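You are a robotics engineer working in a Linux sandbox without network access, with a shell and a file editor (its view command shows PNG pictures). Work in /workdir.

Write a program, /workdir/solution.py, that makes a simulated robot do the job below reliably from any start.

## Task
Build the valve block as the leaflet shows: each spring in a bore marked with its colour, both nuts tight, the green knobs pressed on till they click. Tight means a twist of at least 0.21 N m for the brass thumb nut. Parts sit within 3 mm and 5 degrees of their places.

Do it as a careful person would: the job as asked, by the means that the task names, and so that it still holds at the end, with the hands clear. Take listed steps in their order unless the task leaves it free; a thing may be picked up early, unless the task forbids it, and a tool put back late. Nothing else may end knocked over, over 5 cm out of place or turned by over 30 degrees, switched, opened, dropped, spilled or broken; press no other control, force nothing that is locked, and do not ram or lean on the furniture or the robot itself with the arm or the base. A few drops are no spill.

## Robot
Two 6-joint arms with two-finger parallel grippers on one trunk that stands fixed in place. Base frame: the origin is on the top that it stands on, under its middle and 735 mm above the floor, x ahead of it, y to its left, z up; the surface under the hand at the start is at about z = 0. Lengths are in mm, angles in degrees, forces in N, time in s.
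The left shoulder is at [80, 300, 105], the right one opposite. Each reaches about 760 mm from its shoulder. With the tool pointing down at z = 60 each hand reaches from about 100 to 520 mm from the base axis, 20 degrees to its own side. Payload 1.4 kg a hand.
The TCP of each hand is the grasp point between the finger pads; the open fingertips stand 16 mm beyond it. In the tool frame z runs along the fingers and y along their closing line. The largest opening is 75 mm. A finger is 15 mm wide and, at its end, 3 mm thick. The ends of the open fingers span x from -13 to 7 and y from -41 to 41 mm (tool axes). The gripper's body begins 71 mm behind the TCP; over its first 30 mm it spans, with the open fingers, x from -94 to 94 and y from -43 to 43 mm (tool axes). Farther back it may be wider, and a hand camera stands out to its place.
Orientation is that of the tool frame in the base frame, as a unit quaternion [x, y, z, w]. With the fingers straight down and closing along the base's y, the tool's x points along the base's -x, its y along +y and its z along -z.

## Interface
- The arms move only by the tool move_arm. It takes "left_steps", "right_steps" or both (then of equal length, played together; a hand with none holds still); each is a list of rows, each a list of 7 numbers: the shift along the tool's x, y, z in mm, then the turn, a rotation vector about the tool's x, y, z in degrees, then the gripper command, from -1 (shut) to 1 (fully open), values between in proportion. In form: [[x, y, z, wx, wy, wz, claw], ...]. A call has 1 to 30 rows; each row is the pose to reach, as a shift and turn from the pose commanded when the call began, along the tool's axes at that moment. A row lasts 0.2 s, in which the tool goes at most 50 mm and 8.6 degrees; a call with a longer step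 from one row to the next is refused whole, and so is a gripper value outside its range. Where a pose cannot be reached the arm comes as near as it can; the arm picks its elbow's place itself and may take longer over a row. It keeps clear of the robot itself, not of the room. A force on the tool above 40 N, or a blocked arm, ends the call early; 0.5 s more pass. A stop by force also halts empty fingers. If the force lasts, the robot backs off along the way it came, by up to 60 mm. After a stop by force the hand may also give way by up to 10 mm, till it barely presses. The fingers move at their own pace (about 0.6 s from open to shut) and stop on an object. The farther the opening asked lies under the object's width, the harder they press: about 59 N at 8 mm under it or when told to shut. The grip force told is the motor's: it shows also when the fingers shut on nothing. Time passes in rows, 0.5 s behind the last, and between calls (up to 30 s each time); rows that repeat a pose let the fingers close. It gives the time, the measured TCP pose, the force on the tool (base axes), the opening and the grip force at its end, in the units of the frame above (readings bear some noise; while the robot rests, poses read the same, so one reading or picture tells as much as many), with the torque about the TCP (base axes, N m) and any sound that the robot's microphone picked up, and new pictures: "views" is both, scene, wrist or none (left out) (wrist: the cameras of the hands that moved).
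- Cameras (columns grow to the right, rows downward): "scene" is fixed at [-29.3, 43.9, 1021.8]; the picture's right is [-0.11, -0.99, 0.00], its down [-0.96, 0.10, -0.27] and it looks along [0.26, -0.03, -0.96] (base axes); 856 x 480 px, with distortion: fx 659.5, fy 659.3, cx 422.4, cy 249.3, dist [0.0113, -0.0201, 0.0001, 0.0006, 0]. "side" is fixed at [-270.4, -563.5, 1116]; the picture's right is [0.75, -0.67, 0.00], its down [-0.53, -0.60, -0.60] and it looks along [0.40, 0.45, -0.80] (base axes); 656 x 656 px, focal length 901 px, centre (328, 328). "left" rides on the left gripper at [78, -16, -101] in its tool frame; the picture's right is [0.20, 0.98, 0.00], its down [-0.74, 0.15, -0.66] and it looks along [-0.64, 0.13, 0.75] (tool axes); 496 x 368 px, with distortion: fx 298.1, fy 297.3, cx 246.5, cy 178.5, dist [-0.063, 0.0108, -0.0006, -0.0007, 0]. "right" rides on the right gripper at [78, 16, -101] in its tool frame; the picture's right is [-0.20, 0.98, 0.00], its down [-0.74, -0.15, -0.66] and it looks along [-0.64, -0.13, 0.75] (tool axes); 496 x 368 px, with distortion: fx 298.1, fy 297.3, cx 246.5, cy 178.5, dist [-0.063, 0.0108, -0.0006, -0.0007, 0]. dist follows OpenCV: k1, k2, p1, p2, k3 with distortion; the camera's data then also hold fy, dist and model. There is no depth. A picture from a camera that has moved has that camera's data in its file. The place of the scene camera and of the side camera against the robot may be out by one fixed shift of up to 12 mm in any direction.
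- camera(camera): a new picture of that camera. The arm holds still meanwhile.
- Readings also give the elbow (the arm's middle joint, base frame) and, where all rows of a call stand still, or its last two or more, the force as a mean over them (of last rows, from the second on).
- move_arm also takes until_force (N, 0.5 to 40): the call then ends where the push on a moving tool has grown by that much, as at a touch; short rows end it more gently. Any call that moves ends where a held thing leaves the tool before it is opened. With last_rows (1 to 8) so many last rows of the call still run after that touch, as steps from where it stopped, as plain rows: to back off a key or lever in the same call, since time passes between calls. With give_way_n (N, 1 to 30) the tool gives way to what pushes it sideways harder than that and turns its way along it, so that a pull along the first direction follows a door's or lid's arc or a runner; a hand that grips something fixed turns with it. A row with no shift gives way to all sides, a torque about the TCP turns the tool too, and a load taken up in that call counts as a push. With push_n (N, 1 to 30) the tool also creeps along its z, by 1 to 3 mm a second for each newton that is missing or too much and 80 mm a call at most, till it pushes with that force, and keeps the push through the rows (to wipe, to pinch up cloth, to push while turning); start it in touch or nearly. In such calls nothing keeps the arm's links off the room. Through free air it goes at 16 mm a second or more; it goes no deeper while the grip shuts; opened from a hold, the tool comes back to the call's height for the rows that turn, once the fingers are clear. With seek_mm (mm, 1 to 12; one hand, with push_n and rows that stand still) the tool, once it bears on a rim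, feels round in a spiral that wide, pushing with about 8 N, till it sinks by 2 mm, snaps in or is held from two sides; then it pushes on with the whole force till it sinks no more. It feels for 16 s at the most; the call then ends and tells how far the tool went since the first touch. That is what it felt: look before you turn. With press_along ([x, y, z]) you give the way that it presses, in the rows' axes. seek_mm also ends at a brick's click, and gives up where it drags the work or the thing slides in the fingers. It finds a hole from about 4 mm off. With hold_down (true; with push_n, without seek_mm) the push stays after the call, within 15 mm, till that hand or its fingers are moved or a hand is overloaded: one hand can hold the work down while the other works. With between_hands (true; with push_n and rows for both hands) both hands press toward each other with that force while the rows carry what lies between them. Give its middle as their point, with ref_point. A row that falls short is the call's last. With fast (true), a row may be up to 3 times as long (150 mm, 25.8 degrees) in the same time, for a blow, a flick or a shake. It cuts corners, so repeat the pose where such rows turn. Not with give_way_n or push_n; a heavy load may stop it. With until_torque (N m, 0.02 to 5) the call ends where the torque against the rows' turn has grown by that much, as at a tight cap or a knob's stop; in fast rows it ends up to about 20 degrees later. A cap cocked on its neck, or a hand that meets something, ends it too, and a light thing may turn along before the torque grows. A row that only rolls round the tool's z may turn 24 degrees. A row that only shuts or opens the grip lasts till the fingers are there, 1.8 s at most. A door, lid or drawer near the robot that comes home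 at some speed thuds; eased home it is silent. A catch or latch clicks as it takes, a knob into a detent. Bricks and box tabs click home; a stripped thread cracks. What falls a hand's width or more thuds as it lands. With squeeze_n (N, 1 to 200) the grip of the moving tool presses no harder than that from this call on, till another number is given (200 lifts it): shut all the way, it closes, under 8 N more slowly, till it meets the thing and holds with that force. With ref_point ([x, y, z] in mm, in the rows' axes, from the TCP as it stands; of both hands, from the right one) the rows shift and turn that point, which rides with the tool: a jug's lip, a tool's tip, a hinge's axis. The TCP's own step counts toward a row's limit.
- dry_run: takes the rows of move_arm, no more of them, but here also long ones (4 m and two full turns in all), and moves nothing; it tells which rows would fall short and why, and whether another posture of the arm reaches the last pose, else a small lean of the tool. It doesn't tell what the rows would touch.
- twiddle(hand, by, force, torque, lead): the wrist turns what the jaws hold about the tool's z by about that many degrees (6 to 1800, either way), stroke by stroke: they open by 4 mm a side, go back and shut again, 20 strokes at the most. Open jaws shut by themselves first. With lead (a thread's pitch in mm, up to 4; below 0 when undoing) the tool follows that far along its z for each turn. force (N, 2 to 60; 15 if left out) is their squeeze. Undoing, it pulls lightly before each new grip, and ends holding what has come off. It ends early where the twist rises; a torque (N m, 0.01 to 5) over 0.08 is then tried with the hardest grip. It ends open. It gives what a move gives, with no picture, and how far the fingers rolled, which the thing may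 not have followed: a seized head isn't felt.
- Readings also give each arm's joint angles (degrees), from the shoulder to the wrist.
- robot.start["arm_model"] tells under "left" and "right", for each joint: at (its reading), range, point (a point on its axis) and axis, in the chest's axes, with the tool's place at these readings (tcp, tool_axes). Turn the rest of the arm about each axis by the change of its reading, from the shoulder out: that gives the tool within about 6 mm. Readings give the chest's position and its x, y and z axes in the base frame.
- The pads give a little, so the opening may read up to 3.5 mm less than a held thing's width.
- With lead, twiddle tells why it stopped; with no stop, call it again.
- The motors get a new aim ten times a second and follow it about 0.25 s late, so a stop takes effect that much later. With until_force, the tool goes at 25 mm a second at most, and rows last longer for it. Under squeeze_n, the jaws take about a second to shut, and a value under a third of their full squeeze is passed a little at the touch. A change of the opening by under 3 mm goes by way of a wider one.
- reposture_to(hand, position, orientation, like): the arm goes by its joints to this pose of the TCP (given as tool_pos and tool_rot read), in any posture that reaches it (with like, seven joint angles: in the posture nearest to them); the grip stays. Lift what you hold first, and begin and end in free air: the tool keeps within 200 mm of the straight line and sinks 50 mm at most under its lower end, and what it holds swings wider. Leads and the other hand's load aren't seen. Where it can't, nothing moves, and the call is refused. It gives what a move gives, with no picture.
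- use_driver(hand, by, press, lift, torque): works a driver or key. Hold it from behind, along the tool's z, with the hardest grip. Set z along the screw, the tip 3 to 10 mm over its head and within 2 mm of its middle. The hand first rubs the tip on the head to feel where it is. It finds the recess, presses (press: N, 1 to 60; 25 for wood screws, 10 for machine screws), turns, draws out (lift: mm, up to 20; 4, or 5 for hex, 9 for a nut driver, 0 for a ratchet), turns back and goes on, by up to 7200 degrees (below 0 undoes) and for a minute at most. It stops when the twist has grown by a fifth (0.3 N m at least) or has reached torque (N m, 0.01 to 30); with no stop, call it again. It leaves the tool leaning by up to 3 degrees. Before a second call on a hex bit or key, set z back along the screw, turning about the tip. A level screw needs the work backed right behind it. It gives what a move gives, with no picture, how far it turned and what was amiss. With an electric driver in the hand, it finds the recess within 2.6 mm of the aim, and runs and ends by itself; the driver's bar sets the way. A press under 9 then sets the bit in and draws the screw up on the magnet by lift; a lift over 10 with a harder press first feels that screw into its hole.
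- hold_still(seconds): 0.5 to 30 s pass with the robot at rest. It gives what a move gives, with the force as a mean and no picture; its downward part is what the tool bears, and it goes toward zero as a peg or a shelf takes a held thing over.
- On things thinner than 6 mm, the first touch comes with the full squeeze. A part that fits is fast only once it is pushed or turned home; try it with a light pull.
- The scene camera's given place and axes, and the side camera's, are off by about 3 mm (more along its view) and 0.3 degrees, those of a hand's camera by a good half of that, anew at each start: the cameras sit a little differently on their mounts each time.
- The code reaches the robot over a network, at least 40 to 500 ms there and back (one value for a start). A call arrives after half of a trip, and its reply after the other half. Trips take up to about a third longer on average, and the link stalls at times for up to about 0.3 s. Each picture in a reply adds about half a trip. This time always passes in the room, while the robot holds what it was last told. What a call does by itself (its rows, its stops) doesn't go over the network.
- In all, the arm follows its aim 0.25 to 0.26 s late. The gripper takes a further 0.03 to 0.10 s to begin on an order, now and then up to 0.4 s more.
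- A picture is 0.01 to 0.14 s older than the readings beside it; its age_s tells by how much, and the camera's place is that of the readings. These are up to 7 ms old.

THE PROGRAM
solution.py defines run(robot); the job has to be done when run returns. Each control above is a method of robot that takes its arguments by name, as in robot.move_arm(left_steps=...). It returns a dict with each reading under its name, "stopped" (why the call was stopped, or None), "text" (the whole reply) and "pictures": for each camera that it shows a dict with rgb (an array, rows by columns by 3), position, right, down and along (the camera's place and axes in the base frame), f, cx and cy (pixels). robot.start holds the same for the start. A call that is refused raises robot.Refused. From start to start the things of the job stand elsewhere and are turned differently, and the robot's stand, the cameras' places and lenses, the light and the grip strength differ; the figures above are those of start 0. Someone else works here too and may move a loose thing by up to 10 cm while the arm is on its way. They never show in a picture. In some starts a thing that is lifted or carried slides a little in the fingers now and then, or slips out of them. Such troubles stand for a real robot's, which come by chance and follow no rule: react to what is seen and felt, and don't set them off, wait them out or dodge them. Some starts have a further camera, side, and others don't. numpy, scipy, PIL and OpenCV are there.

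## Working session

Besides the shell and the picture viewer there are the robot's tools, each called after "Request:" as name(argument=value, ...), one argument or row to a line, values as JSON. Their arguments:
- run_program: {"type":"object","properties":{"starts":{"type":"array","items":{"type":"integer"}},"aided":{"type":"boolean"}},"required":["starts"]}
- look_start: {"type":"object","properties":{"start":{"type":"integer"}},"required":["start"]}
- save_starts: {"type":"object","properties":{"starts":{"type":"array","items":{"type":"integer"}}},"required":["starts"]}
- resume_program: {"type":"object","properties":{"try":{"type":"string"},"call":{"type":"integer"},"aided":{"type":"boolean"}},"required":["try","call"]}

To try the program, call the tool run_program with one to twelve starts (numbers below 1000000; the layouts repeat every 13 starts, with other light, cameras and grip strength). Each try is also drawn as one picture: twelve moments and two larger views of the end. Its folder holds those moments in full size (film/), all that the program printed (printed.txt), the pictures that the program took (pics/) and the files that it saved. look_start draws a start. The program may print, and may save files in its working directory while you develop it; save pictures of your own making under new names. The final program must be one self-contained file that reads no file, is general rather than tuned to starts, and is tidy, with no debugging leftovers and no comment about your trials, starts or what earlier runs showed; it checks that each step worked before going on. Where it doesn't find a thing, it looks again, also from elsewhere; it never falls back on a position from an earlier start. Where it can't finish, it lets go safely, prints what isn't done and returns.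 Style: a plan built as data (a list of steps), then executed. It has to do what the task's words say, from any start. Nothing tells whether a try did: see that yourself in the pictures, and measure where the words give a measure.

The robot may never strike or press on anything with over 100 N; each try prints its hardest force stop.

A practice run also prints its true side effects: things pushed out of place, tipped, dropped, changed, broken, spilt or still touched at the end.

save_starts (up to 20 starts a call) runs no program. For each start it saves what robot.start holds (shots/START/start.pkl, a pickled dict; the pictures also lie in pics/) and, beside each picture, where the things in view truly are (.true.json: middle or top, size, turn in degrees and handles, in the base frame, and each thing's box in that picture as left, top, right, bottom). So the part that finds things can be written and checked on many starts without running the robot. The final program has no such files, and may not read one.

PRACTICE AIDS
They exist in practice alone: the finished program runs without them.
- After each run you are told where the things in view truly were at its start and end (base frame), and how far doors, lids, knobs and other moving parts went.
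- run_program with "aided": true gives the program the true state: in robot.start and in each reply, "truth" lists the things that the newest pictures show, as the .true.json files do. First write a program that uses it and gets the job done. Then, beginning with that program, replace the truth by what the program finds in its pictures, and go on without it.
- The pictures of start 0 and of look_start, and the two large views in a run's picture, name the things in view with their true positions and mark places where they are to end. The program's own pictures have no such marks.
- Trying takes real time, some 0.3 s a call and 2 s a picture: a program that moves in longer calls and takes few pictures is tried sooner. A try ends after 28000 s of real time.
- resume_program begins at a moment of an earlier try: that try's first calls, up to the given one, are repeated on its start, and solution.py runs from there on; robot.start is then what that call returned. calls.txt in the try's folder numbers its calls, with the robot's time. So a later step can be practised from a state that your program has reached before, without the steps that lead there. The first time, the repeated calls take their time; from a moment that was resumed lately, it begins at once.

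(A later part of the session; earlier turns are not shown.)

```bash
cd /workdir && wc -l src/* && cat build.py && cat exp/dev.py && cat src/a_geom.py src/b_view.py src/c_space.py
```

```text
   172 src/a_geom.py
   275 src/b_view.py
   106 src/c_space.py
   224 src/d_arm.py
    62 src/e_block.py
    69 src/f_calibrate.py
   139 src/g_search.py
   155 src/h_parts.py
   190 src/i_bench.py
   175 src/j_survey.py
   160 src/k_plan.py
   301 src/l_handle.py
   158 src/m_job.py
  2186 total
import sys,glob
# usage: build.py [--final] [extra files]  -> solution.py (dev build includes exp/dev.py); lib.py for offline use
mods=sorted(glob.glob('src/*.py')); args=sys.argv[1:]
cat=lambda fs:''.join(open(m).read().rstrip('\n')+'\n\n\n' for m in fs).rstrip('\n')+'\n'
open('lib.py','w').write(cat(mods+['exp/dev.py']))
if args[:1]==['--final']:
    txt=''.join(l for l in cat(mods).splitlines(True) if not l.rstrip().endswith('#dev'))
else: txt=cat(mods+['exp/dev.py']+args)
open('solution.py','w').write(txt)
import pickle, traceback, zlib, time as _time
np.set_printoptions(precision=2,suppress=True,linewidth=200)
NOTES=[]; STATES=[]; T0=_time.time()
ATTEMPTS=4
def note(s): NOTES.append(s); print('##',s)
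class Logged:
    def __init__(self,robot):
        self.robot=robot; self.start=robot.start; self.Refused=robot.Refused; self.n=0
        self.f=open('log.pkl','wb'); self.put('start',{},robot.start)
    def put(self,name,kw,r):
        pickle.dump((name,kw,dict(r,wall=_time.time()-T0,cpu=_time.process_time())),self.f); self.f.flush()
    def __getattr__(self,name):
        fn=getattr(self.robot,name)
        def call(**kw):
            try: r=fn(**kw)
            except self.Refused as e:
                note('REFUSED %s %s'%(name,e)); raise
            self.n+=1; self.put(name,kw,r)
            if r.get('heard') and 'snap' not in r['heard']: note('heard %s call %d'%(r['heard'],self.n))
            if r.get('stopped'): note('stopped %s call %d'%(r['stopped'],self.n))
            return r
        return call
def report(job):
    b=job.bench; print('body',b.body.pose[:3,3],round(np.degrees(yaw_of(b.body.pose)),2),b.body.colours,'call',job.robot.n)
    for a in b.arms.values(): print(' ',a.hand,a.calibrated,np.degrees(a.offset),a.stand[:3,3],np.degrees(rot_vec(a.stand[:3,:3])))
    for k in KINDS: print(' ',k,' '.join('(%.0f,%.0f,%.0f %.2f)'%(*p.pose[:3,3],p.score) for p in b.loose(k)))
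    cnt={k:len(b.loose(k))+len(b.fitted(k)) for k in KINDS}; note('stock '+' '.join(str(v) for v in cnt.values()))
def save_state(job):
    b=job.bench
    arms={h:{k:copy.deepcopy(v) for k,v in a.__dict__.items() if k not in('robot','reply','held')} for h,a in b.arms.items()}
    STATES.append(dict(n=job.robot.n,arms=arms,body=(b.body.pose,b.body.colours),parts=[(p.kind.name,p.pose,p.score,p.seat) for p in b.parts],
        bare=b.bare,height=b.height.astype(np.float16),to_do=[tuple(s) for s in job.to_do]))
    pickle.dump(STATES,open('states.pkl','wb'))
def load_state(robot,path,n):
    st=[s for s in pickle.load(open(path,'rb')) if s['n']<=n][-1]; arms={}
    for h,d in st['arms'].items():
        a=Arm.__new__(Arm); a.adrift=False; a.barred=[]; a.held_width=0; a.__dict__.update(d); a.robot=robot; a.held=None; arms[h]=a
        if robot is not None: a.take_readings(robot.start)
    b=Bench(arms); b.body=Body(*st['body']); b.bare=st['bare']; b.height=st['height'].astype(float)
    b.field=distance_field(b.height,5.)
    for name,P,score,seat in st['parts']: b.parts.append(Part(KINDS[name],P,score)); b.parts[-1].seat=seat
    job=Job.__new__(Job); job.robot=robot; job.bench=b; job.scout=Scout(b); job.handler=Handler(job.scout); job.planner=job.handler.planner
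    job.actions={"put in": job.assemble, "lay on": job.assemble, "press on": job.assemble, "screw on": job.screw_on}
    job.to_do=[Step(*s) for s in st['to_do']]
    if robot is not None: robot.n=st['n']
    return job
def summary(job):
    print('SUMMARY left',len(job.to_do),'calls',job.robot.n,'wall %.0f cpu %.0f'%(_time.time()-T0,_time.process_time()),'MB',__import__('resource').getrusage(0).ru_maxrss//1024); print('\n'.join(NOTES[-14:]))
import collections
import contextlib
import copy
import functools
import itertools
import math

import cv2
import numpy as np
from scipy import ndimage
from scipy.spatial.transform import Rotation

HANDS = ("left", "right")
UP = np.array([0.0, 0.0, 1.0])
DOWN = np.diag([-1.0, 1.0, -1.0])


# ---------------------------------------------------------------- geometry

def rot(vec):
    return cv2.Rodrigues(np.asarray(vec, float))[0]


def rot_vec(R):
    return Rotation.from_matrix(R).as_rotvec()


def rot_x(a):
    c, s = math.cos(a), math.sin(a)
    return np.array([[1, 0, 0], [0, c, -s], [0, s, c]])


def rot_y(a):
    c, s = math.cos(a), math.sin(a)
    return np.array([[c, 0, s], [0, 1, 0], [-s, 0, c]])


def rot_z(a):
    c, s = math.cos(a), math.sin(a)
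    return np.array([[c, -s, 0], [s, c, 0], [0, 0, 1]])


def frame(R=np.eye(3), p=(0, 0, 0)):
    F = np.eye(4)
    F[:3, :3], F[:3, 3] = R, p
    return F


def shift(x=0.0, y=0.0, z=0.0):
    return frame(p=(x, y, z))


def inv(F):
    return frame(F[:3, :3].T, -F[:3, :3].T @ F[:3, 3])


def apply(F, points):
    return np.asarray(points, float) @ F[:3, :3].T + F[:3, 3]


def unit(v):
    return v / np.maximum(np.linalg.norm(v, axis=-1, keepdims=True), 1e-12)


def norm(v):
    return float(np.linalg.norm(v))


def wrap(a):
    return (a + math.pi) % (2 * math.pi) - math.pi


def nudge(F, x):
    """F moved by x[:3] and turned by x[3:] about its own origin, both in the outer axes."""
    return frame(rot(x[3:6]) @ F[:3, :3], F[:3, 3] + x[:3])


def gap(A, B):
    """The nudge that takes A to B."""
    return np.r_[B[:3, 3] - A[:3, 3], rot_vec(B[:3, :3] @ A[:3, :3].T)]


def yaw_of(F):
    return math.atan2(F[1, 0], F[0, 0])


def tilt_of(F):
    return math.acos(min(1.0, abs(F[2, 2])))


def tool_down(p, yaw, pitch=0.0):
    """The tool at p, its camera looking toward yaw, its fingers leaning that way by pitch."""
    return frame(rot_z(yaw) @ rot_y(-pitch) @ DOWN, p)


# ---------------------------------------------------------------- kinematics

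SIDE = {"left": 1.0, "right": -1.0}
UPPER_ARM, FOREARM, WRIST_DROP = 264.0, (245.0, 60.0), 74.0
WRIST_IN_TOOL = np.array([-44.0, 0.0, -166.25])
JOINT_LOW = np.radians([-148, -88, -88, -88, -88, -118])
JOINT_HIGH = np.radians([148, 118, 85, 88, 88, 118])
JOINT_YIELD = np.radians([0, 0.43, 0.1, 1.5, 1.5, 0]) / 300


def arm_base(hand):
    return np.array([60.0, 300.0 * SIDE[hand], 105.0])


def read_joints(hand, angles):
    a, s = angles, SIDE[hand]
    return np.radians([-s * a[0], a[1], a[3] - 90, a[4] - 90, s * (a[5] - 90), s * a[6]]) + [0, 0, 0, math.pi / 2, 0, 0]


def chain(hand, q):
    """The tool's pose, and a point on each joint's axis with that axis."""
    R0 = rot_z(q[0])
    R1, R2, R3 = R0 @ rot_y(q[1]), R0 @ rot_y(q[1] + q[2]), R0 @ rot_y(q[1] + q[2] + q[3] - math.pi / 2)
    R4 = R3 @ rot_x(q[4])
    R5 = R4 @ rot_z(q[5]) @ DOWN
    p0 = arm_base(hand)
    p1 = p0 + 20.0 * R0[:, 0]
    p2 = p1 + UPPER_ARM * R1[:, 2]
    p3 = p2 + FOREARM[0] * R2[:, 0] + FOREARM[1] * R2[:, 2]
    p4 = p3 - WRIST_DROP * R3[:, 2]
    side = R0[:, 1]
    return (frame(R5, p4 - R5 @ WRIST_IN_TOOL), np.array([p0, p1, p2, p3, p4, p4]),
            np.array([UP, side, side, side, R3[:, 0], R4[:, 2]]))


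def forward(hand, q):
    return chain(hand, q)[0]


def jacobian(hand, q):
    F, points, axes = chain(hand, q)
    return np.hstack([np.cross(axes, F[:3, 3] - points), axes]).T


def inverse(hand, F):
    """Joint angles for a tool pose, elbow up, or None where the arm is too short."""
    w = apply(F, WRIST_IN_TOOL) - arm_base(hand)
    q0 = math.atan2(w[1], w[0])
    M = rot_z(-q0) @ F[:3, :3] @ DOWN
    q4 = math.asin(max(-1.0, min(1.0, -M[1, 2])))
    pitch, q5 = math.atan2(M[0, 2], M[2, 2]), math.atan2(M[1, 0], M[1, 1])
    r = math.hypot(w[0], w[1]) - 20.0 + WRIST_DROP * math.sin(pitch)
    z = w[2] + WRIST_DROP * math.cos(pitch)
    fore, d = math.hypot(*FOREARM), math.hypot(r, z)
    c = (d * d - UPPER_ARM ** 2 - fore ** 2) / (2 * UPPER_ARM * fore)
    if abs(c) > 0.995:
        return None
    bend = math.acos(c)
    q1 = math.atan2(r, z) - math.atan2(fore * math.sin(bend), UPPER_ARM + fore * c)
    q2 = bend - math.atan2(*FOREARM)
    return np.array([q0, q1, q2, pitch - q1 - q2 + math.pi / 2, q4, q5])


def flex(q):
    """How far the joints yield to the arm's own weight, unseen by the motors."""
    hand = -157 * math.sin(q[1] + q[2] + q[3] - math.pi / 2) - 22 * math.cos(q[5])
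    fore = hand + FOREARM[0] * math.cos(q[1] + q[2]) + FOREARM[1] * math.sin(q[1] + q[2])
    sideways = -83 * math.sin(q[4]) + 22 * math.sin(q[5])
    return JOINT_YIELD * (0, fore + UPPER_ARM * math.sin(q[1]), fore, hand, sideways, 0)


def joint_margin(q):
    return -1.0 if q is None else float(min((q - JOINT_LOW).min(), (JOINT_HIGH - q).min()))


def read_pose(reply, hand):
    return frame(Rotation.from_quat(reply[hand + "_tool_rot"]).as_matrix(), reply[hand + "_tool_pos"])
# ---------------------------------------------------------------- pictures

class View:
    """A picture with its lens; pose is the camera's place in the base frame."""

    def __init__(self, picture, pose=None):
        self.raw, self.gains = np.asarray(picture["rgb"]), np.ones(3, np.float32)
        self.f = np.array([picture["f"], picture.get("fy", picture["f"])], float)
        self.c = np.array([picture["cx"], picture["cy"]], float)
        self.dist = np.array(picture.get("dist", np.zeros(5)), float)
        self.size = np.array(self.raw.shape[1::-1])
        self.free = np.ones(self.raw.shape[:2], np.float32)
        if pose is None:
            axes = np.array([picture["right"], picture["down"], picture["along"]], float).T
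            pose = frame(Rotation.from_matrix(axes).as_matrix(), picture["position"])
        self.pose = pose

    @property
    def rgb(self):
        return cv2.transform(self.raw.astype(np.float32), np.diag(self.gains))

    def pixels(self, P):
        """Pixels of points given in the camera's own frame."""
        z = np.maximum(P[..., 2], 1.0)
        x, y = np.clip(P[..., 0] / z, -1.6, 1.6), np.clip(P[..., 1] / z, -1.6, 1.6)
        k1, k2, p1, p2, k3 = self.dist
        r2 = x * x + y * y
        g = 1 + r2 * (k1 + r2 * (k2 + r2 * k3))
        u = x * g + 2 * p1 * x * y + p2 * (r2 + 2 * x * x)
        v = y * g + p1 * (r2 + 2 * y * y) + 2 * p2 * x * y
        return np.stack([u, v], -1) * self.f + self.c

    def project(self, P):
        return self.pixels(apply(inv(self.pose), P))

    def own_rays(self, uv):
        K = np.array([[self.f[0], 0, self.c[0]], [0, self.f[1], self.c[1]], [0, 0, 1]])
        xy = cv2.undistortPoints(np.asarray(uv, float).reshape(-1, 1, 2), K, self.dist)[:, 0]
        return unit(np.c_[xy, np.ones(len(xy))]).reshape(np.shape(uv)[:-1] + (3,))

    def rays(self, uv):
        return self.own_rays(uv) @ self.pose[:3, :3].T

    def on_plane(self, uv, z):
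        d, o = self.rays(uv), self.pose[:3, 3]
        return o + d * ((z - o[2]) / np.minimum(d[..., 2:], -1e-3))

    def sees(self, uv):
        return sample(self.free, uv, 0.0) > 0.99

    def hide(self, points):
        """Takes what lies behind these points for unseen."""
        P = apply(inv(self.pose), points)
        hull = cv2.convexHull(np.round(self.pixels(P[P[:, 2] > 15])).astype(np.int32))
        cv2.fillConvexPoly(self.free, hull, 0.0)
        cv2.polylines(self.free, [hull], True, 0.0, 7)

    def masked(self, free):
        view = copy.copy(self)
        view.free = free
        return view

    def balance(self, gain):
        """Evens out the colour cast by the grey gripper and the exposure by the bench's wood; where little wood
        shows, gain is kept. Gives the gain."""
        w, h = self.size
        grey = self.raw[int(0.82 * h):, int(0.32 * w):int(0.68 * w)].reshape(-1, 3)
        grey = grey[grey[:, 1] >= np.median(grey[:, 1])].mean(0) + 0.1
        self.gains = (grey[1] / grey).astype(np.float32)
        seen = self.rgb[::3, ::3][self.free[::3, ::3] > 0] + 1
        wood = (np.abs(seen / seen[:, 1:2] - WOOD / WOOD[1]) < 0.06).all(1) & (seen[:, 1] > 60)
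        if wood.mean() > 0.15:
            gain = float(WOOD[1] / np.median(seen[wood, 1]))
        self.gains = self.gains * np.float32(gain)
        return gain

    def channel(self, name):
        return CHANNELS[name](self).astype(np.float32)


def sample(image, uv, outside=None):
    uv = np.asarray(uv, np.float32)
    flat = uv.reshape(-1, 2)
    if not len(flat):
        return np.zeros(uv.shape[:-1] + image.shape[2:], np.float32)
    pad = -len(flat) % 512
    grid = np.vstack([flat, np.zeros((pad, 2), np.float32)]).reshape(-1, 512, 2)
    border = cv2.BORDER_REPLICATE if outside is None else cv2.BORDER_CONSTANT
    out = cv2.remap(image, grid, None, cv2.INTER_LINEAR, borderMode=border, borderValue=outside or 0.0)
    return out.reshape((-1,) + image.shape[2:])[:len(flat)].reshape(uv.shape[:-1] + image.shape[2:])


def _mix(view, weights):
    return cv2.transform(view.raw.astype(np.float32), (view.gains * np.array(weights, np.float32))[None])


def _share(view, weights):
    return _mix(view, weights) / (_mix(view, (1, 1, 1)) + 20.0)


def _tinted(view, red, blue, green):
    """1 where the ratios of red and of blue to green, and green itself, lie within these bounds."""
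    r, g, b = cv2.split(cv2.GaussianBlur(view.rgb, (0, 0), 1.0))
    return (r > red[0] * g) & (r < red[1] * g) & (b > blue[0] * g) & (b < blue[1] * g) & (g > green[0]) & (g < green[1])


WOOD = np.array([161.5, 140.0, 106.0])
CHANNELS = {
    "light": lambda v: _mix(v, (0.33, 0.34, 0.33)),
    "red": lambda v: _mix(v, (1, -0.6, -0.4)),
    "green": lambda v: _mix(v, (-1, 1, 0)),
    "blue": lambda v: _mix(v, (-0.8, -0.2, 1)),
    "brass": lambda v: _mix(v, (-0.2, 1, -1)),
    "redness": lambda v: _share(v, (1, -1.5, 0.5)),
    "greenness": lambda v: _share(v, (-1, 1, 0)),
    "blueness": lambda v: np.minimum(_share(v, (-1, 0, 1)), _share(v, (0, -1.5, 1.5))),
    "brassness": lambda v: _share(v, (-0.25, 1.25, -1)) - 2 * np.maximum(_share(v, (-1, 1, 0)), 0),
    "warmth": lambda v: 300 * _share(v, (1, 0, -1)),
    "sheen": lambda v: 60 * np.log(_mix(v, (0, 0, 1)) + 10),
    "wood": lambda v: _tinted(v, (1.09, 1.22), (0.68, 0.82), (35, 235)),
    "cork": lambda v: _tinted(v, (1.27, 1.62), (0.5, 0.76), (25, 200)),
    "orange": lambda v: _tinted(v, (1.62, 2.3), (0.55, 0.82), (30, 160)),
    "steel": lambda v: _tinted(v, (0.9, 1.07), (0.88, 1.15), (85, 500)),
}


def blobs(mask, least, most=1e9):
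    n, labels, stats, centres = cv2.connectedComponentsWithStats(mask.astype(np.uint8), connectivity=4)
    return [(centres[k], stats[k, 4], labels == k) for k in range(1, n) if least <= stats[k, 4] <= most]


# ---------------------------------------------------------------- fitting outlines to edges

DARK_LINE = 2


class Outline:
    """Points on a thing's edges: at, out (the way across the edge), face (normal of the face that must be
    turned to the camera), the channel to look in, and whether it rises (1) or falls (-1) going out, does
    either (0), or has a DARK_LINE there."""

    def __init__(self, parts=()):
        self.parts = list(parts)

    def add(self, at, out, channel, sign, face=UP, weight=1.0):
        at = np.asarray(at, float).reshape(-1, 3)
        self.parts.append((at, np.broadcast_to(out, at.shape), np.broadcast_to(face, at.shape), channel, sign, weight))
        return self

    def line(self, a, b, out, n, *args, **kwargs):
        t = (np.arange(n)[:, None] + 0.5) / n
        return self.add(np.array(a) * (1 - t) + np.array(b) * t, np.array(out, float), *args, **kwargs)

    def circle(self, centre, radius, n, *args, **kwargs):
        return self.add(np.array(centre) + radius * ring(n), ring(n), *args, **kwargs)

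    def cylinder(self, eye, low, high, radius, channel, sign=-1, ends=(True, True), weight=1.0):
        """The silhouette of a cylinder about the z axis, as seen from eye."""
        flat = eye * (1, 1, 0)
        toward, limit = unit(flat), radius / max(norm(flat), 1e-6)
        for s in (1, -1) if limit < 1 else ():
            out = limit * toward + s * math.sqrt(1 - limit ** 2) * np.cross(UP, toward)
            self.line(radius * out + low * UP, radius * out + high * UP, out, int((high - low) / 2.5) + 2, channel, sign,
                      unit(flat - radius * out), weight)
        around = ring(int(3 * radius) + 6)
        for z, way, wanted in zip((low, high), (-1, 1), ends):
            facing = (eye[2] - z) * way > 0
            rim = around[(around @ toward < limit) == facing]
            if wanted and len(rim):
                self.add(radius * rim + z * UP, rim, channel, sign, UP * np.sign(eye[2] - z), weight)
        return self

    def join(self, other, F):
        """Adds another outline that stands at F."""
        self.parts += [(apply(F, at), out @ F[:3, :3].T, face @ F[:3, :3].T, *rest) for at, out, face, *rest in other.parts]
        return self

    def patch(self, centre, u, v, nu, nv, *args, **kwargs):
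        c, u, v = (np.array(a, float) for a in (centre, u, v))
        for s in (1, -1):
            self.line(c + s * v - 0.88 * u, c + s * v + 0.88 * u, unit(s * v), nu, *args, **kwargs)
            self.line(c + s * u - 0.7 * v, c + s * u + 0.7 * v, unit(s * u), nv, *args, **kwargs)
        return self


def ring(n):
    a = 2 * math.pi * (np.arange(n) + 0.5) / n
    return np.c_[np.cos(a), np.sin(a), np.zeros(n)]


def match_edges(view, outline, F, reach, least=3.0):
    """For the outline at F (camera frame): its points, and the edge found near each with normal and weight."""
    at, out, face = (np.vstack([p[k] for p in outline.parts]) for k in range(3))
    count = [len(p[0]) for p in outline.parts]
    names, sign, weight = (np.repeat([p[k] for p in outline.parts], count) for k in (3, 4, 5))
    P, R = apply(F, at), F[:3, :3]
    uv = view.pixels(P)
    along = view.pixels(P + 0.1 * np.cross(face, out) @ R.T) - uv
    normal = unit(along[:, ::-1] * (1, -1))
    normal *= np.sign(((view.pixels(P + 0.1 * out @ R.T) - uv) * normal).sum(1, keepdims=True))
    keep = ((face @ R.T * unit(P)).sum(1) < -0.12) & (P[:, 2] > 20)
    keep &= view.sees(uv + 2 * normal) & view.sees(uv - 2 * normal)
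    at, uv, normal, names, sign, weight = (a[keep] for a in (at, uv, normal, names, sign, weight))
    steps = np.arange(-reach - 1.5, reach + 1.51, 0.5)
    line = uv[:, None] + steps[:, None] * normal[:, None]
    side = 0.7 * normal[:, None, ::-1] * (1, -1)
    profile = np.zeros(line.shape[:2], np.float32)
    for name in set(names):
        m = names == name
        profile[m] = sum(sample(view.channel(name), line[m] + s * side[m]) for s in (-1, 0, 1)) / 3
    slope = (profile[:, 4:] - profile[:, :-4] + profile[:, 3:-1] - profile[:, 1:-3]) / 3
    groove = np.minimum(profile[:, 4:], profile[:, :-4]) - profile[:, 2:-2]
    groove = 2 * groove + (profile[:, 4:] + profile[:, :-4]) / 2 - profile[:, 2:-2]
    slope = np.select([sign[:, None] == 0, sign[:, None] == DARK_LINE], [np.abs(slope), groove], slope * sign[:, None])
    slope = slope * view.sees(line[:, 2:-2])
    steps = steps[2:-2]
    peak = (slope[:, 1:-1] >= slope[:, :-2]) & (slope[:, 1:-1] > slope[:, 2:])
    k = np.argmax(slope[:, 1:-1] * peak * (1 - 0.5 * (steps[1:-1] / reach) ** 2), 1) + 1
    i = np.arange(len(k))
    a, b, c = slope[i, k - 1], slope[i, k], slope[i, k + 1]
    offset = steps[k] + 0.25 * (a - c) / np.minimum(a - 2 * b + c, -1e-6)
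    found = peak[i, k - 1] & (b > least)
    return at, uv + np.clip(offset, -reach, reach)[:, None] * normal, normal, weight * found * np.minimum(1.0, b / (3 * least))


class Fit:
    """A fitted pose in the base frame, the share and count of seen points that lie on edges, and what the edges tell."""

    def __init__(self, pose, share, count, info):
        self.pose, self.share, self.count, self.info = pose, share, count, info


def fit_outline(views, outline, start, spread, reaches=(6, 4, 2.5, 2), prior=None, noise=0.8):
    """Moves the outline from start onto the edges in one or more pictures; spread is how far from the prior it may
    be (six standard deviations, or a covariance). outline may be a function of the camera's place in its frame."""
    views = views if isinstance(views, list) else [views]
    prior = start if prior is None else prior
    spread = np.asarray(spread, float)
    stiff = np.diag(spread ** -2.0) if spread.ndim == 1 else np.linalg.inv(spread)
    F = start
    for reach in reaches:
        shapes = [outline(apply(inv(F), view.pose[:3, 3])) if callable(outline) else outline for view in views]
        matches = [match_edges(view, shape, inv(view.pose) @ F, reach) for view, shape in zip(views, shapes)]
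        weight = np.concatenate([m[3] for m in matches])
        if (weight > 0).sum() < 4:
            return Fit(F, 0.0, 0, np.zeros((6, 6)))
        for scale in (0.6 * reach, 0.35 * reach, 0.25 * reach):
            miss, J = (np.concatenate(a) for a in zip(*[edge_misses(view, F, *m[:3]) for view, m in zip(views, matches)]))
            w = weight / (1 + (miss / scale) ** 2) ** 2 / noise ** 2
            info = J.T @ (J * w[:, None])
            F = nudge(F, np.linalg.solve(info + stiff, J.T @ (w * miss) - stiff @ gap(prior, F)))
    good = (weight > 0) & (np.abs(miss) < 0.8)
    return Fit(F, float(good.mean()), int(good.sum()), info)


def edge_misses(view, F, at, uv, normal):
    """How far each point lies from its edge, in pixels, and how that changes with a nudge of F."""
    to_camera, arm = inv(view.pose), at @ F[:3, :3].T
    P = apply(to_camera, arm + F[:3, 3])
    here = view.pixels(P)
    J = np.stack([((view.pixels(P + 0.01 * e) - here) * normal).sum(1) for e in to_camera[:3, :3].T], 1) / 0.01
    return ((uv - here) * normal).sum(1), np.hstack([J, np.cross(arm, J)])


def fit_points(view, points, uv, start, spread, weight=1.0):
    """The pose near start at which a thing's points fall on the pixels uv."""
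    F, stiff = start, np.diag(np.asarray(spread, float) ** -2.0)
    for _ in range(3):
        arm = points @ F[:3, :3].T
        here = view.project(arm + F[:3, 3])
        J = np.stack([view.project(arm + F[:3, 3] + 0.01 * e) - here for e in np.eye(3)], 2) / 0.01
        J = np.concatenate([J, np.cross(arm[:, None], J)], 2).reshape(-1, 6)
        F = nudge(F, np.linalg.solve(weight * J.T @ J + stiff, weight * J.T @ (uv - here).ravel() - stiff @ gap(start, F)))
    return F
# ---------------------------------------------------------------- room to move

def solid(F, hx, hy, hz, round_by=0.0):
    """A box about F with half sizes hx, hy, hz, grown in its x-y plane by round_by (so also a cylinder)."""
    return np.r_[F[:3, :3].ravel(), F[:3, 3], hx, hy, hz, round_by]


def rod(a, b, radius):
    a, b = np.asarray(a, float), np.asarray(b, float)
    return solid(frame(axes_along(b - a), (a + b) / 2), 0, 0, norm(b - a) / 2, radius)


def axes_along(z):
    z = unit(np.asarray(z, float))
    x = unit(np.cross((0.0, 1.0, 0.0) if abs(z[1]) < 0.9 else (1.0, 0.0, 0.0), z))
    return np.array([x, np.cross(z, x), z]).T


def distances(points, solids):
    """Signed distance of each point from the nearest solid."""
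    if not len(solids):
        return np.full(len(points), 1e3)
    S = np.asarray(solids)
    local = np.abs((points[None] - S[:, None, 9:12]) @ S[:, :9].reshape(-1, 3, 3)) - S[:, None, 12:15]
    x, y, z = local[..., 0], local[..., 1], local[..., 2]
    flat = np.hypot(np.maximum(x, 0), np.maximum(y, 0)) + np.minimum(np.maximum(x, y), 0) - S[:, 15:]
    return (np.hypot(np.maximum(flat, 0), np.maximum(z, 0)) + np.minimum(np.maximum(flat, z), 0)).min(0)


def near_solids(solids, centre, reach):
    S = np.asarray(solids).reshape(-1, 16)
    return S[np.linalg.norm(S[:, 9:12] - centre, axis=1) - np.linalg.norm(S[:, 12:15], axis=1) - S[:, 15] < reach]


FULL_OPENING = 75.0
# A finger's cross sections in the tool frame: z, front x, back x, thickness.
FINGER = np.array([(16, 6, -7, 3), (9, 7, -13, 4), (0, 7, -19, 5), (-11, 7, -25, 6.8), (-20, 7, -30, 10.5),
                   (-31, 7, -36, 15), (-42, 8, -44, 19.5), (-53, 8, -60, 24), (-62, 9, -94, 24)], float)
FINGER_POINTS = np.array([(x, y, z) for z, front, back, thick in FINGER for y in (0.0, thick)
                          for x in np.linspace(front, back, int((front - back) / 9) + 2)])
HAND_BODY = np.array([(x, y, -81, 10) for x in np.linspace(2, -84, 6) for y in np.linspace(-34, 34, 5)], float)
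MAST = [rod((0, 0, 0), (0, 0, 100), 58), rod((0, -4, 100), (-220, -8, 700), 30)]


def hand_balls(hand, width):
    """Balls (x, y, z, radius) in the tool frame that stand for the fingers, the gripper's body and the camera."""
    one = FINGER_POINTS + (0, width / 2, 0)
    points = np.vstack([one, one * (1, -1, 1)])
    y = -16 * SIDE[hand]
    return np.vstack([np.c_[points, np.zeros(len(points))], HAND_BODY,
                      [(86, y, -110, 19), (50, y / 2, -112, 9), (-44, 0, -110, 36), (-80, 0, -92, 20)]])


def link_balls(hand, q):
    """Balls in the base frame for the wrist and the forearm."""
    _, p, axes = chain(hand, q)
    along = [p[2] + (p[3] - p[2]) * t for t in (0.0, 0.35, 0.7, 1.0)]
    return np.c_[np.array(along + [p[4], p[4] + 68 * axes[4]]), (50, 42, 42, 45, 40, 46)]


def foot_solids(hand, q):
    """An arm's foot and shoulder, as large as the robot takes them when it keeps clear of itself."""
    _, p, axes = chain(hand, q)
    foot, shoulder = p[0] * (1, 1, 0), p[1] - 7 * UP - 0.15 * (p[1] - p[0])
    return [solid(shift(*foot), 42, 110, 55), rod(foot, p[0], 59), rod(shoulder - 19 * axes[1], shoulder + 19 * axes[1], 56)]


def own_solids(hand, q):
    p = chain(hand, q)[1]
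    return foot_solids(hand, q) + [rod(p[1], p[2], 38)]


def arm_solids(hand, q):
    """An arm with the wide berth that the other one gives it; its foot comes first."""
    F, p, axes = chain(hand, q)
    return [rod(p[0] * (1, 1, 0), p[0] + 35 * UP, 52), rod(p[1], p[2] + 40 * unit(p[2] - p[1]), 75), rod(p[2], p[3], 80),
            rod(p[3], p[4] + 80 * axes[4], 75), solid(F @ shift(0, 0, -80), 120, 85, 120)]


def gripper_mask(view, mount, width, margin=4, behind=-45.0):
    """1 where the hand's camera looks past its own gripper, of whose fingers all counts from x = behind on."""
    mask = np.zeros(view.raw.shape[:2], np.uint8)
    to_camera = inv(mount)
    pieces = [[(x, y, z) for x in (11, -60) for y in (-46, 46) for z in (-61, -100)]]
    for s in (1, -1):
        for a, b in zip(FINGER[:-1], FINGER[1:]):
            pieces.append([(x, s * (width / 2 + y), z) for z, front, back, thick in (a, b)
                           for x in (front, max(back + 3, behind)) for y in (0, thick - 0.5)])
    for piece in pieces:
        uv = view.pixels(apply(to_camera, piece))
        cv2.fillConvexPoly(mask, cv2.convexHull(np.round(uv).astype(np.int32)), 1)
    return 1.0 - cv2.dilate(mask, cv2.getStructuringElement(cv2.MORPH_ELLIPSE, (2 * margin + 1,) * 2)).astype(np.float32)


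def finger_outline(width, eye):
    """The open fingers' silhouette in the tool frame, as seen from eye."""
    outline = Outline()
    edges = (((6.5, 2.55, 14), (7, 5.7, -6), 10, 1), ((7, 6.55, -12), (7, 20.7, -46), 16, 1), ((-13, -0.15, 8), (-42, 0.15, -40), 20, -1))
    for s in (1, -1):
        for a, b, n, way in edges:
            a, b = ((np.array(p) + (0, width / 2, 0)) * (1, s, 1) for p in (a, b))
            out = unit(np.cross(b - a, eye - a))
            face = unit(np.cross(out, b - a))
            outline.line(a, b, out * np.sign(out[1] * s * way), n, "light", 1, face * np.sign(face @ (eye - a)))
        outline.add((6, s * (width / 2 + 1.2), 15.2), UP, "light", 1, np.array([1.0, 0.0, 0.0]), 5.0)
    return outline
```

```bash
cd /workdir && cat src/d_arm.py src/e_block.py
```

```text
# ---------------------------------------------------------------- one arm

FRICTION_BAND = np.radians([0.22, 0.55, 0.48, 0.3, 0.33, 0.35])
JOINT_STIFFNESS = np.array([80.0, 80.0, 80.0, 10.0, 10.0, 10.0]) * 1000


class Trouble(Exception):
    """A step did not work."""


class Blocked(Trouble):
    """The robot would not take an arm that way."""


class Arm:
    """Keeps the commanded pose and maps between true poses and what the motors read."""

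    def __init__(self, robot, hand):
        self.robot, self.hand = robot, hand
        self.offset, self.stand = np.zeros(6), frame()
        self.first_mount = self.mount = self.find_mount(robot.start)
        self.command = read_pose(robot.start, hand)
        self.lead, self.sag = np.zeros(6), np.zeros(6)
        self.opening = FULL_OPENING
        self.gain = 1.0
        self.held, self.grip, self.held_width = None, None, 0.0
        self.heard, self.calibrated, self.adrift, self.barred = "", False, False, []
        self.take_readings(robot.start)

    def find_mount(self, reply):
        """The camera's true place in the tool frame, from how the open fingers show in its picture."""
        picture = reply["pictures"][self.hand]
        given = inv(read_pose(reply, self.hand)) @ View(picture).pose
        fit = fit_outline(View(picture, given), lambda eye: finger_outline(reply[self.hand + "_width"], eye), frame(),
                          (3, 3, 3, 0.002, 0.002, 0.002), (10, 7, 4, 2.5, 2))
        return inv(fit.pose) @ given if fit.share > 0.5 else given

    def take_readings(self, reply):
        pose, angles = read_pose(reply, self.hand), read_joints(self.hand, reply[self.hand + "_joint angles"])
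        pose[:3, :3] = rot(0.6 * gap(pose, forward(self.hand, angles))[3:]) @ pose[:3, :3]
        q = inverse(self.hand, pose)
        self.read = angles if q is None else angles + wrap(q - angles)
        self.width = reply[self.hand + "_width"]
        self.heard += " " + reply["heard"] if reply.get("heard") else ""
        self.reply = reply

    @property
    def q(self):
        return self.read + self.offset

    @property
    def pose(self):
        return self.pose_at(self.q)

    def pose_at(self, q):
        return self.stand @ forward(self.hand, q + flex(q))

    def solve(self, F, margin=0.025):
        """True joint angles for a true pose, or None if the joints don't allow it."""
        q = inverse(self.hand, inv(self.stand) @ F)
        return q - flex(q) if q is not None and joint_margin(q - flex(q) - self.offset) > margin else None

    def lifted(self, F, rise):
        """True joint angles for the tool so far above F, leaning outward as little as the wrist needs."""
        axis = unit(np.cross(F[:3, 3] - arm_base(self.hand), UP))
        postures = (self.solve(nudge(F, np.r_[0, 0, rise, lean * axis])) for lean in np.arange(0, 0.6, 0.03))
        return next((q for q in postures if q is not None), None)

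    def line(self, goal, step=15.0, start=None):
        """Joint angles along the straight way to a pose."""
        start = self.pose if start is None else start
        d = gap(start, goal)
        n = int(max(norm(d[:3]) / step, norm(d[3:]) / (step * 0.004))) + 1
        path = [self.solve(nudge(start, d * k / n), 0.0) for k in range(1, n + 1)]
        return None if any(q is None for q in path) else path

    def sweep(self, goal, start=None, pace=1.0):
        """Joint angles along the joints' own way to a posture, eased at both ends."""
        start = self.q if start is None else start
        poses = [forward(self.hand, start + (goal - start) * t) for t in np.linspace(0, 1, 9)]
        steps = np.array([gap(a, b) for a, b in zip(poses, poses[1:])])
        size = 8 / pace * max(np.linalg.norm(steps[:, :3], axis=1).max() / 36, np.linalg.norm(steps[:, 3:], axis=1).max() / 0.105)
        shares = np.ones(int(size) + 1) if size < 1.5 else np.r_[0.5, np.ones(int(size)), 0.5]
        return [start + (goal - start) * t for t in np.cumsum(shares) / shares.sum()]

    def balls(self, width=None, part=None, grip=None):
        """The hand, and the part that it holds or would hold, as balls in the tool frame."""
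        part, grip = (self.held, self.grip) if part is None else (part, grip)
        balls = hand_balls(self.hand, max(self.width, self.opening) if width is None else width)
        if part is None:
            return balls
        load = part.balls()
        return np.vstack([balls, np.c_[apply(grip, load[:, :3]), load[:, 3]]])

    def aim(self, q, push=0.0):
        """What to tell the motors so that the soft, rubbing joints go to q and press down by push."""
        spring = jacobian(self.hand, q)[2] * ((self.held.weight if self.held else 0.0) - push) / JOINT_STIFFNESS
        aim = q - self.offset + self.sag + FRICTION_BAND * self.lead + spring
        return forward(self.hand, np.clip(aim, JOINT_LOW + 0.002, JOINT_HIGH - 0.002))

    def aims(self, path, push):
        out, last = [], self.q
        for q, force in zip(path, np.broadcast_to(push, len(path))):
            self.lead = np.clip(self.lead + (q - last) / 0.002, -1, 1)
            out.append(self.aim(q, force))
            last = q
        return out

    def play(self, poses, look=False, **options):
        """Sends poses as the motors are to read them; gives the last reply."""
        if self.adrift:
            self.regain_command()
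        rows, last = [], self.command
        for pose in poses:
            d = gap(last, pose)
            n = int(max(norm(d[:3]) / 47, norm(d[3:]) / 0.14)) + 1
            rows += [nudge(last, d * k / n) for k in range(1, n + 1)]
            last = pose
        claw = 2 * self.opening / FULL_OPENING - 1
        while rows:
            n = 1
            while n < min(30, len(rows)) and norm(gap(self.command, rows[n])[3:]) < 2.6:
                n += 1
            part, rows = rows[:n], rows[n:]
            steps = [inv(self.command) @ pose for pose in part]
            steps = [[float(a) for a in (*D[:3, 3], *np.degrees(rot_vec(D[:3, :3])), claw)] for D in steps]
            views = "wrist" if look and not rows else "none"
            reply = self.robot.move_arm(**{self.hand + "_steps": steps}, views=views, **options)
            self.take_readings(reply)
            self.command = part[-1]
            self.check_move(reply)
        return self.reply

    def check_move(self, reply):
        stopped = reply["stopped"] or "out of reach" in reply["text"] and "out of reach"
        if stopped:
            self.regain_command()
        if self.held and (self.width < 0.85 * self.held_width - 2 or "left the tool" in str(stopped)):
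            part, self.held = self.held, None
            with contextlib.suppress(Trouble):
                self.open(part.kind.width + 8)
            raise Trouble("the %s slipped out of the %s hand" % (part.kind.name, self.hand))
        if stopped == "out of reach" or "robot's body" in str(stopped):
            self.barred.append(self.read)
            raise Blocked("the %s arm was kept from its goal" % self.hand)
        if stopped:
            raise Trouble("the %s arm was %s" % (self.hand, stopped))

    def regain_command(self):
        """After the robot has moved by itself, sets its commanded pose to where the tool stands."""
        self.command, self.lead, self.adrift = forward(self.hand, self.read), np.zeros(6), True
        with contextlib.suppress(self.robot.Refused):
            self.take_readings(self.robot.reposture_to(
                hand=self.hand, position=[float(a) for a in self.command[:3, 3]],
                orientation=[float(a) for a in Rotation.from_matrix(self.command[:3, :3]).as_quat()]))
            self.adrift = False

    def follow(self, path, push=0.0, look=False, rest=False, **options):
        """Moves along a path of true joint angles. With rest, the motors end without strain; with look, gives the
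        picture at the end."""
        if path is None:
            raise Trouble("the %s arm cannot go that way" % self.hand)
        aims = self.aims(path, push)
        if look or rest:
            self.lead = np.zeros(6)
            aims += [aims[-1], self.aim(path[-1])]
        reply = self.play(aims, look, **options)
        return self.view(reply["pictures"][self.hand]) if look else None

    def reach(self, *goals, step=7.0, look=False):
        """Goes straight from goal to goal through free air, and learns from its miss how the joints sag."""
        path, start = [], self.pose
        for goal in goals:
            leg = self.line(goal, step, start)
            if leg is None:
                raise Trouble("the %s arm cannot go that way" % self.hand)
            path, start = path + leg, goal
        view = self.follow(path, look=look, rest=True)
        self.sag = np.clip(self.sag + 0.3 * np.clip(path[-1] - self.q, -0.005, 0.005), -0.008, 0.008)
        return view

    def centre(self, goal, point, lever=0.0, within=0.6):
        """Small turns of the wrist alone bring a point of the tool (and, by that lever, its heading) over its goal."""
        for _ in range(3):
            miss = np.r_[(apply(goal, point) - apply(self.pose, point))[:2], gap(self.pose, goal)[5]]
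            if norm(miss * (1, 1, lever)) < within:
                break
            J = jacobian(self.hand, self.q)[:, 3:]
            J[:3] += np.cross(J[3:].T, self.pose[:3, :3] @ point).T
            turn = np.r_[0, 0, 0, np.clip(np.linalg.solve(J[[0, 1, 5]], miss * (1, 1, lever > 0)), -0.02, 0.02)]
            self.follow([self.q + turn], rest=True)

    def rise(self, by, look=False):
        """Lifts the tool straight up."""
        start = self.pose
        path = [self.lifted(start, z) for z in np.linspace(0, by, int(by / 9) + 2)[1:]]
        return self.follow([q for q in path if q is not None] or None, look=look)

    def twist(self):
        """The clockwise twist that the tool gives, in N m: as the last joint strains, and as the robot reckons it."""
        strain = self.read[5] - inverse(self.hand, self.command)[5]
        return (strain - FRICTION_BAND[5]) * JOINT_STIFFNESS[5] / 1000, self.reply[self.hand + "_torque"][2]

    def grasp(self, squeeze):
        self.opening = 0.0
        self.play([self.command], squeeze_n=float(squeeze))
        self.held_width = self.width

    def open(self, width):
        self.opening = min(width, FULL_OPENING)
        self.play([self.command])

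    def look(self):
        reply = self.robot.camera(camera=self.hand)
        return self.view(reply["pictures"][self.hand])

    def view(self, picture):
        view = View(picture, self.pose @ self.mount)
        view.arm, view.read = self, self.read
        view.free = gripper_mask(view, self.mount, self.width)
        if self.held:
            view.hide(apply(self.pose @ self.grip, self.held.balls()[:, :3]))
        self.gain = view.balance(self.gain)
        return view
# ---------------------------------------------------------------- the valve body
# Its frame lies in the middle of its top face, x along the row of bores, z up.

BODY_HEIGHT = 50.0
HALF_LENGTH, HALF_WIDTH = 116.0, 25.0
BORES = (np.arange(4) - 1.5) * 38.0
STUDS, STUD_HEIGHT = (-100.0, 100.0), 32.0
TOP_MARKS = np.array([(x, y, 0.0) for x in BORES for y in (-19.5, 19.5)])
ACROSS = np.array([0.0, 1.0, 0.0])


def plate_edges(outline, z, channel, sign, weight=1.0):
    for s in (1, -1):
        outline.line((-112, s * HALF_WIDTH, z), (112, s * HALF_WIDTH, z), (0, s, 0), 28, channel, sign, weight=weight)
        outline.line((s * HALF_LENGTH, -22, z), (s * HALF_LENGTH, 22, z), (s, 0, 0), 10, channel, sign, weight=weight)
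    return outline


def body_outline(colours, covered=False):
    outline = Outline()
    for x, colour in zip(BORES, colours):
        for s in (1, -1):
            outline.patch((x, s * 25.1, -10), (12, 0, 0), (0, 0, 6.2), 8, 4, colour, -1, face=s * ACROSS)
            if not covered:
                outline.patch((x, s * 19.5, 0), (12, 0, 0), (0, 3.5, 0), 8, 3, colour, -1)
    return outline


def coloured_spots(view):
    spots = [(centre, "red") for centre, _, _ in blobs(view.channel("redness") * view.free > 0.22, 14, 4000)]
    return spots + [(centre, "blue") for centre, _, _ in blobs(view.channel("blueness") * view.free > 0.14, 14, 4000)]


def search_body(view):
    """Looks for the two rows of colour marks anywhere in a picture; gives the body's fit and its bores' colours."""
    spots = coloured_spots(view)
    if len(spots) < 8:
        return None
    uv, names = np.array([s[0] for s in spots]), np.array([s[1] for s in spots])
    flat = view.on_plane(uv, BODY_HEIGHT)[:, :2] @ (1, 1j)
    model, found = TOP_MARKS[:, :2] @ (1, 1j), {}
    for i, j in zip(*np.nonzero((np.abs(np.abs(flat[:, None] - flat) - 39) < 12) & (names[:, None] == names))):
        expected = flat[i] + (model - model[2]) * (flat[j] - flat[i]) / 39j
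        for _ in range(3):
            apart = np.abs(expected[:, None] - flat)
            pick, close = apart.argmin(1), apart.min(1) < 13
            if close.sum() < 5:
                break
            basis = np.c_[TOP_MARKS[:, :2], np.ones(8)]
            expected = basis @ np.linalg.lstsq(basis[close], flat[pick[close]], rcond=None)[0]
        if close.all() and len(set(pick)) == 8 and (names[pick[::2]] == names[pick[1::2]]).all():
            found[tuple(pick)] = None
    best = None
    for pick in map(list, found):
        middle, along = flat[pick].mean(), flat[pick[6:]].sum() - flat[pick[:2]].sum()
        start = frame(rot_z(np.angle(along)), (middle.real, middle.imag, BODY_HEIGHT))
        start = fit_points(view, TOP_MARKS, uv[pick], start, (60, 60, 60, 0.2, 0.2, 0.3))
        colours = [str(name) for name in names[pick[::2]]]
        fit = fit_outline(view, body_outline(colours), start, (30, 30, 30, 0.15, 0.15, 0.2), (3, 2.5, 2))
        if fit.count > 120 and tilt_of(fit.pose) < 0.4 and (best is None or fit.count > best[0].count):
            best = fit, colours
    return best
```

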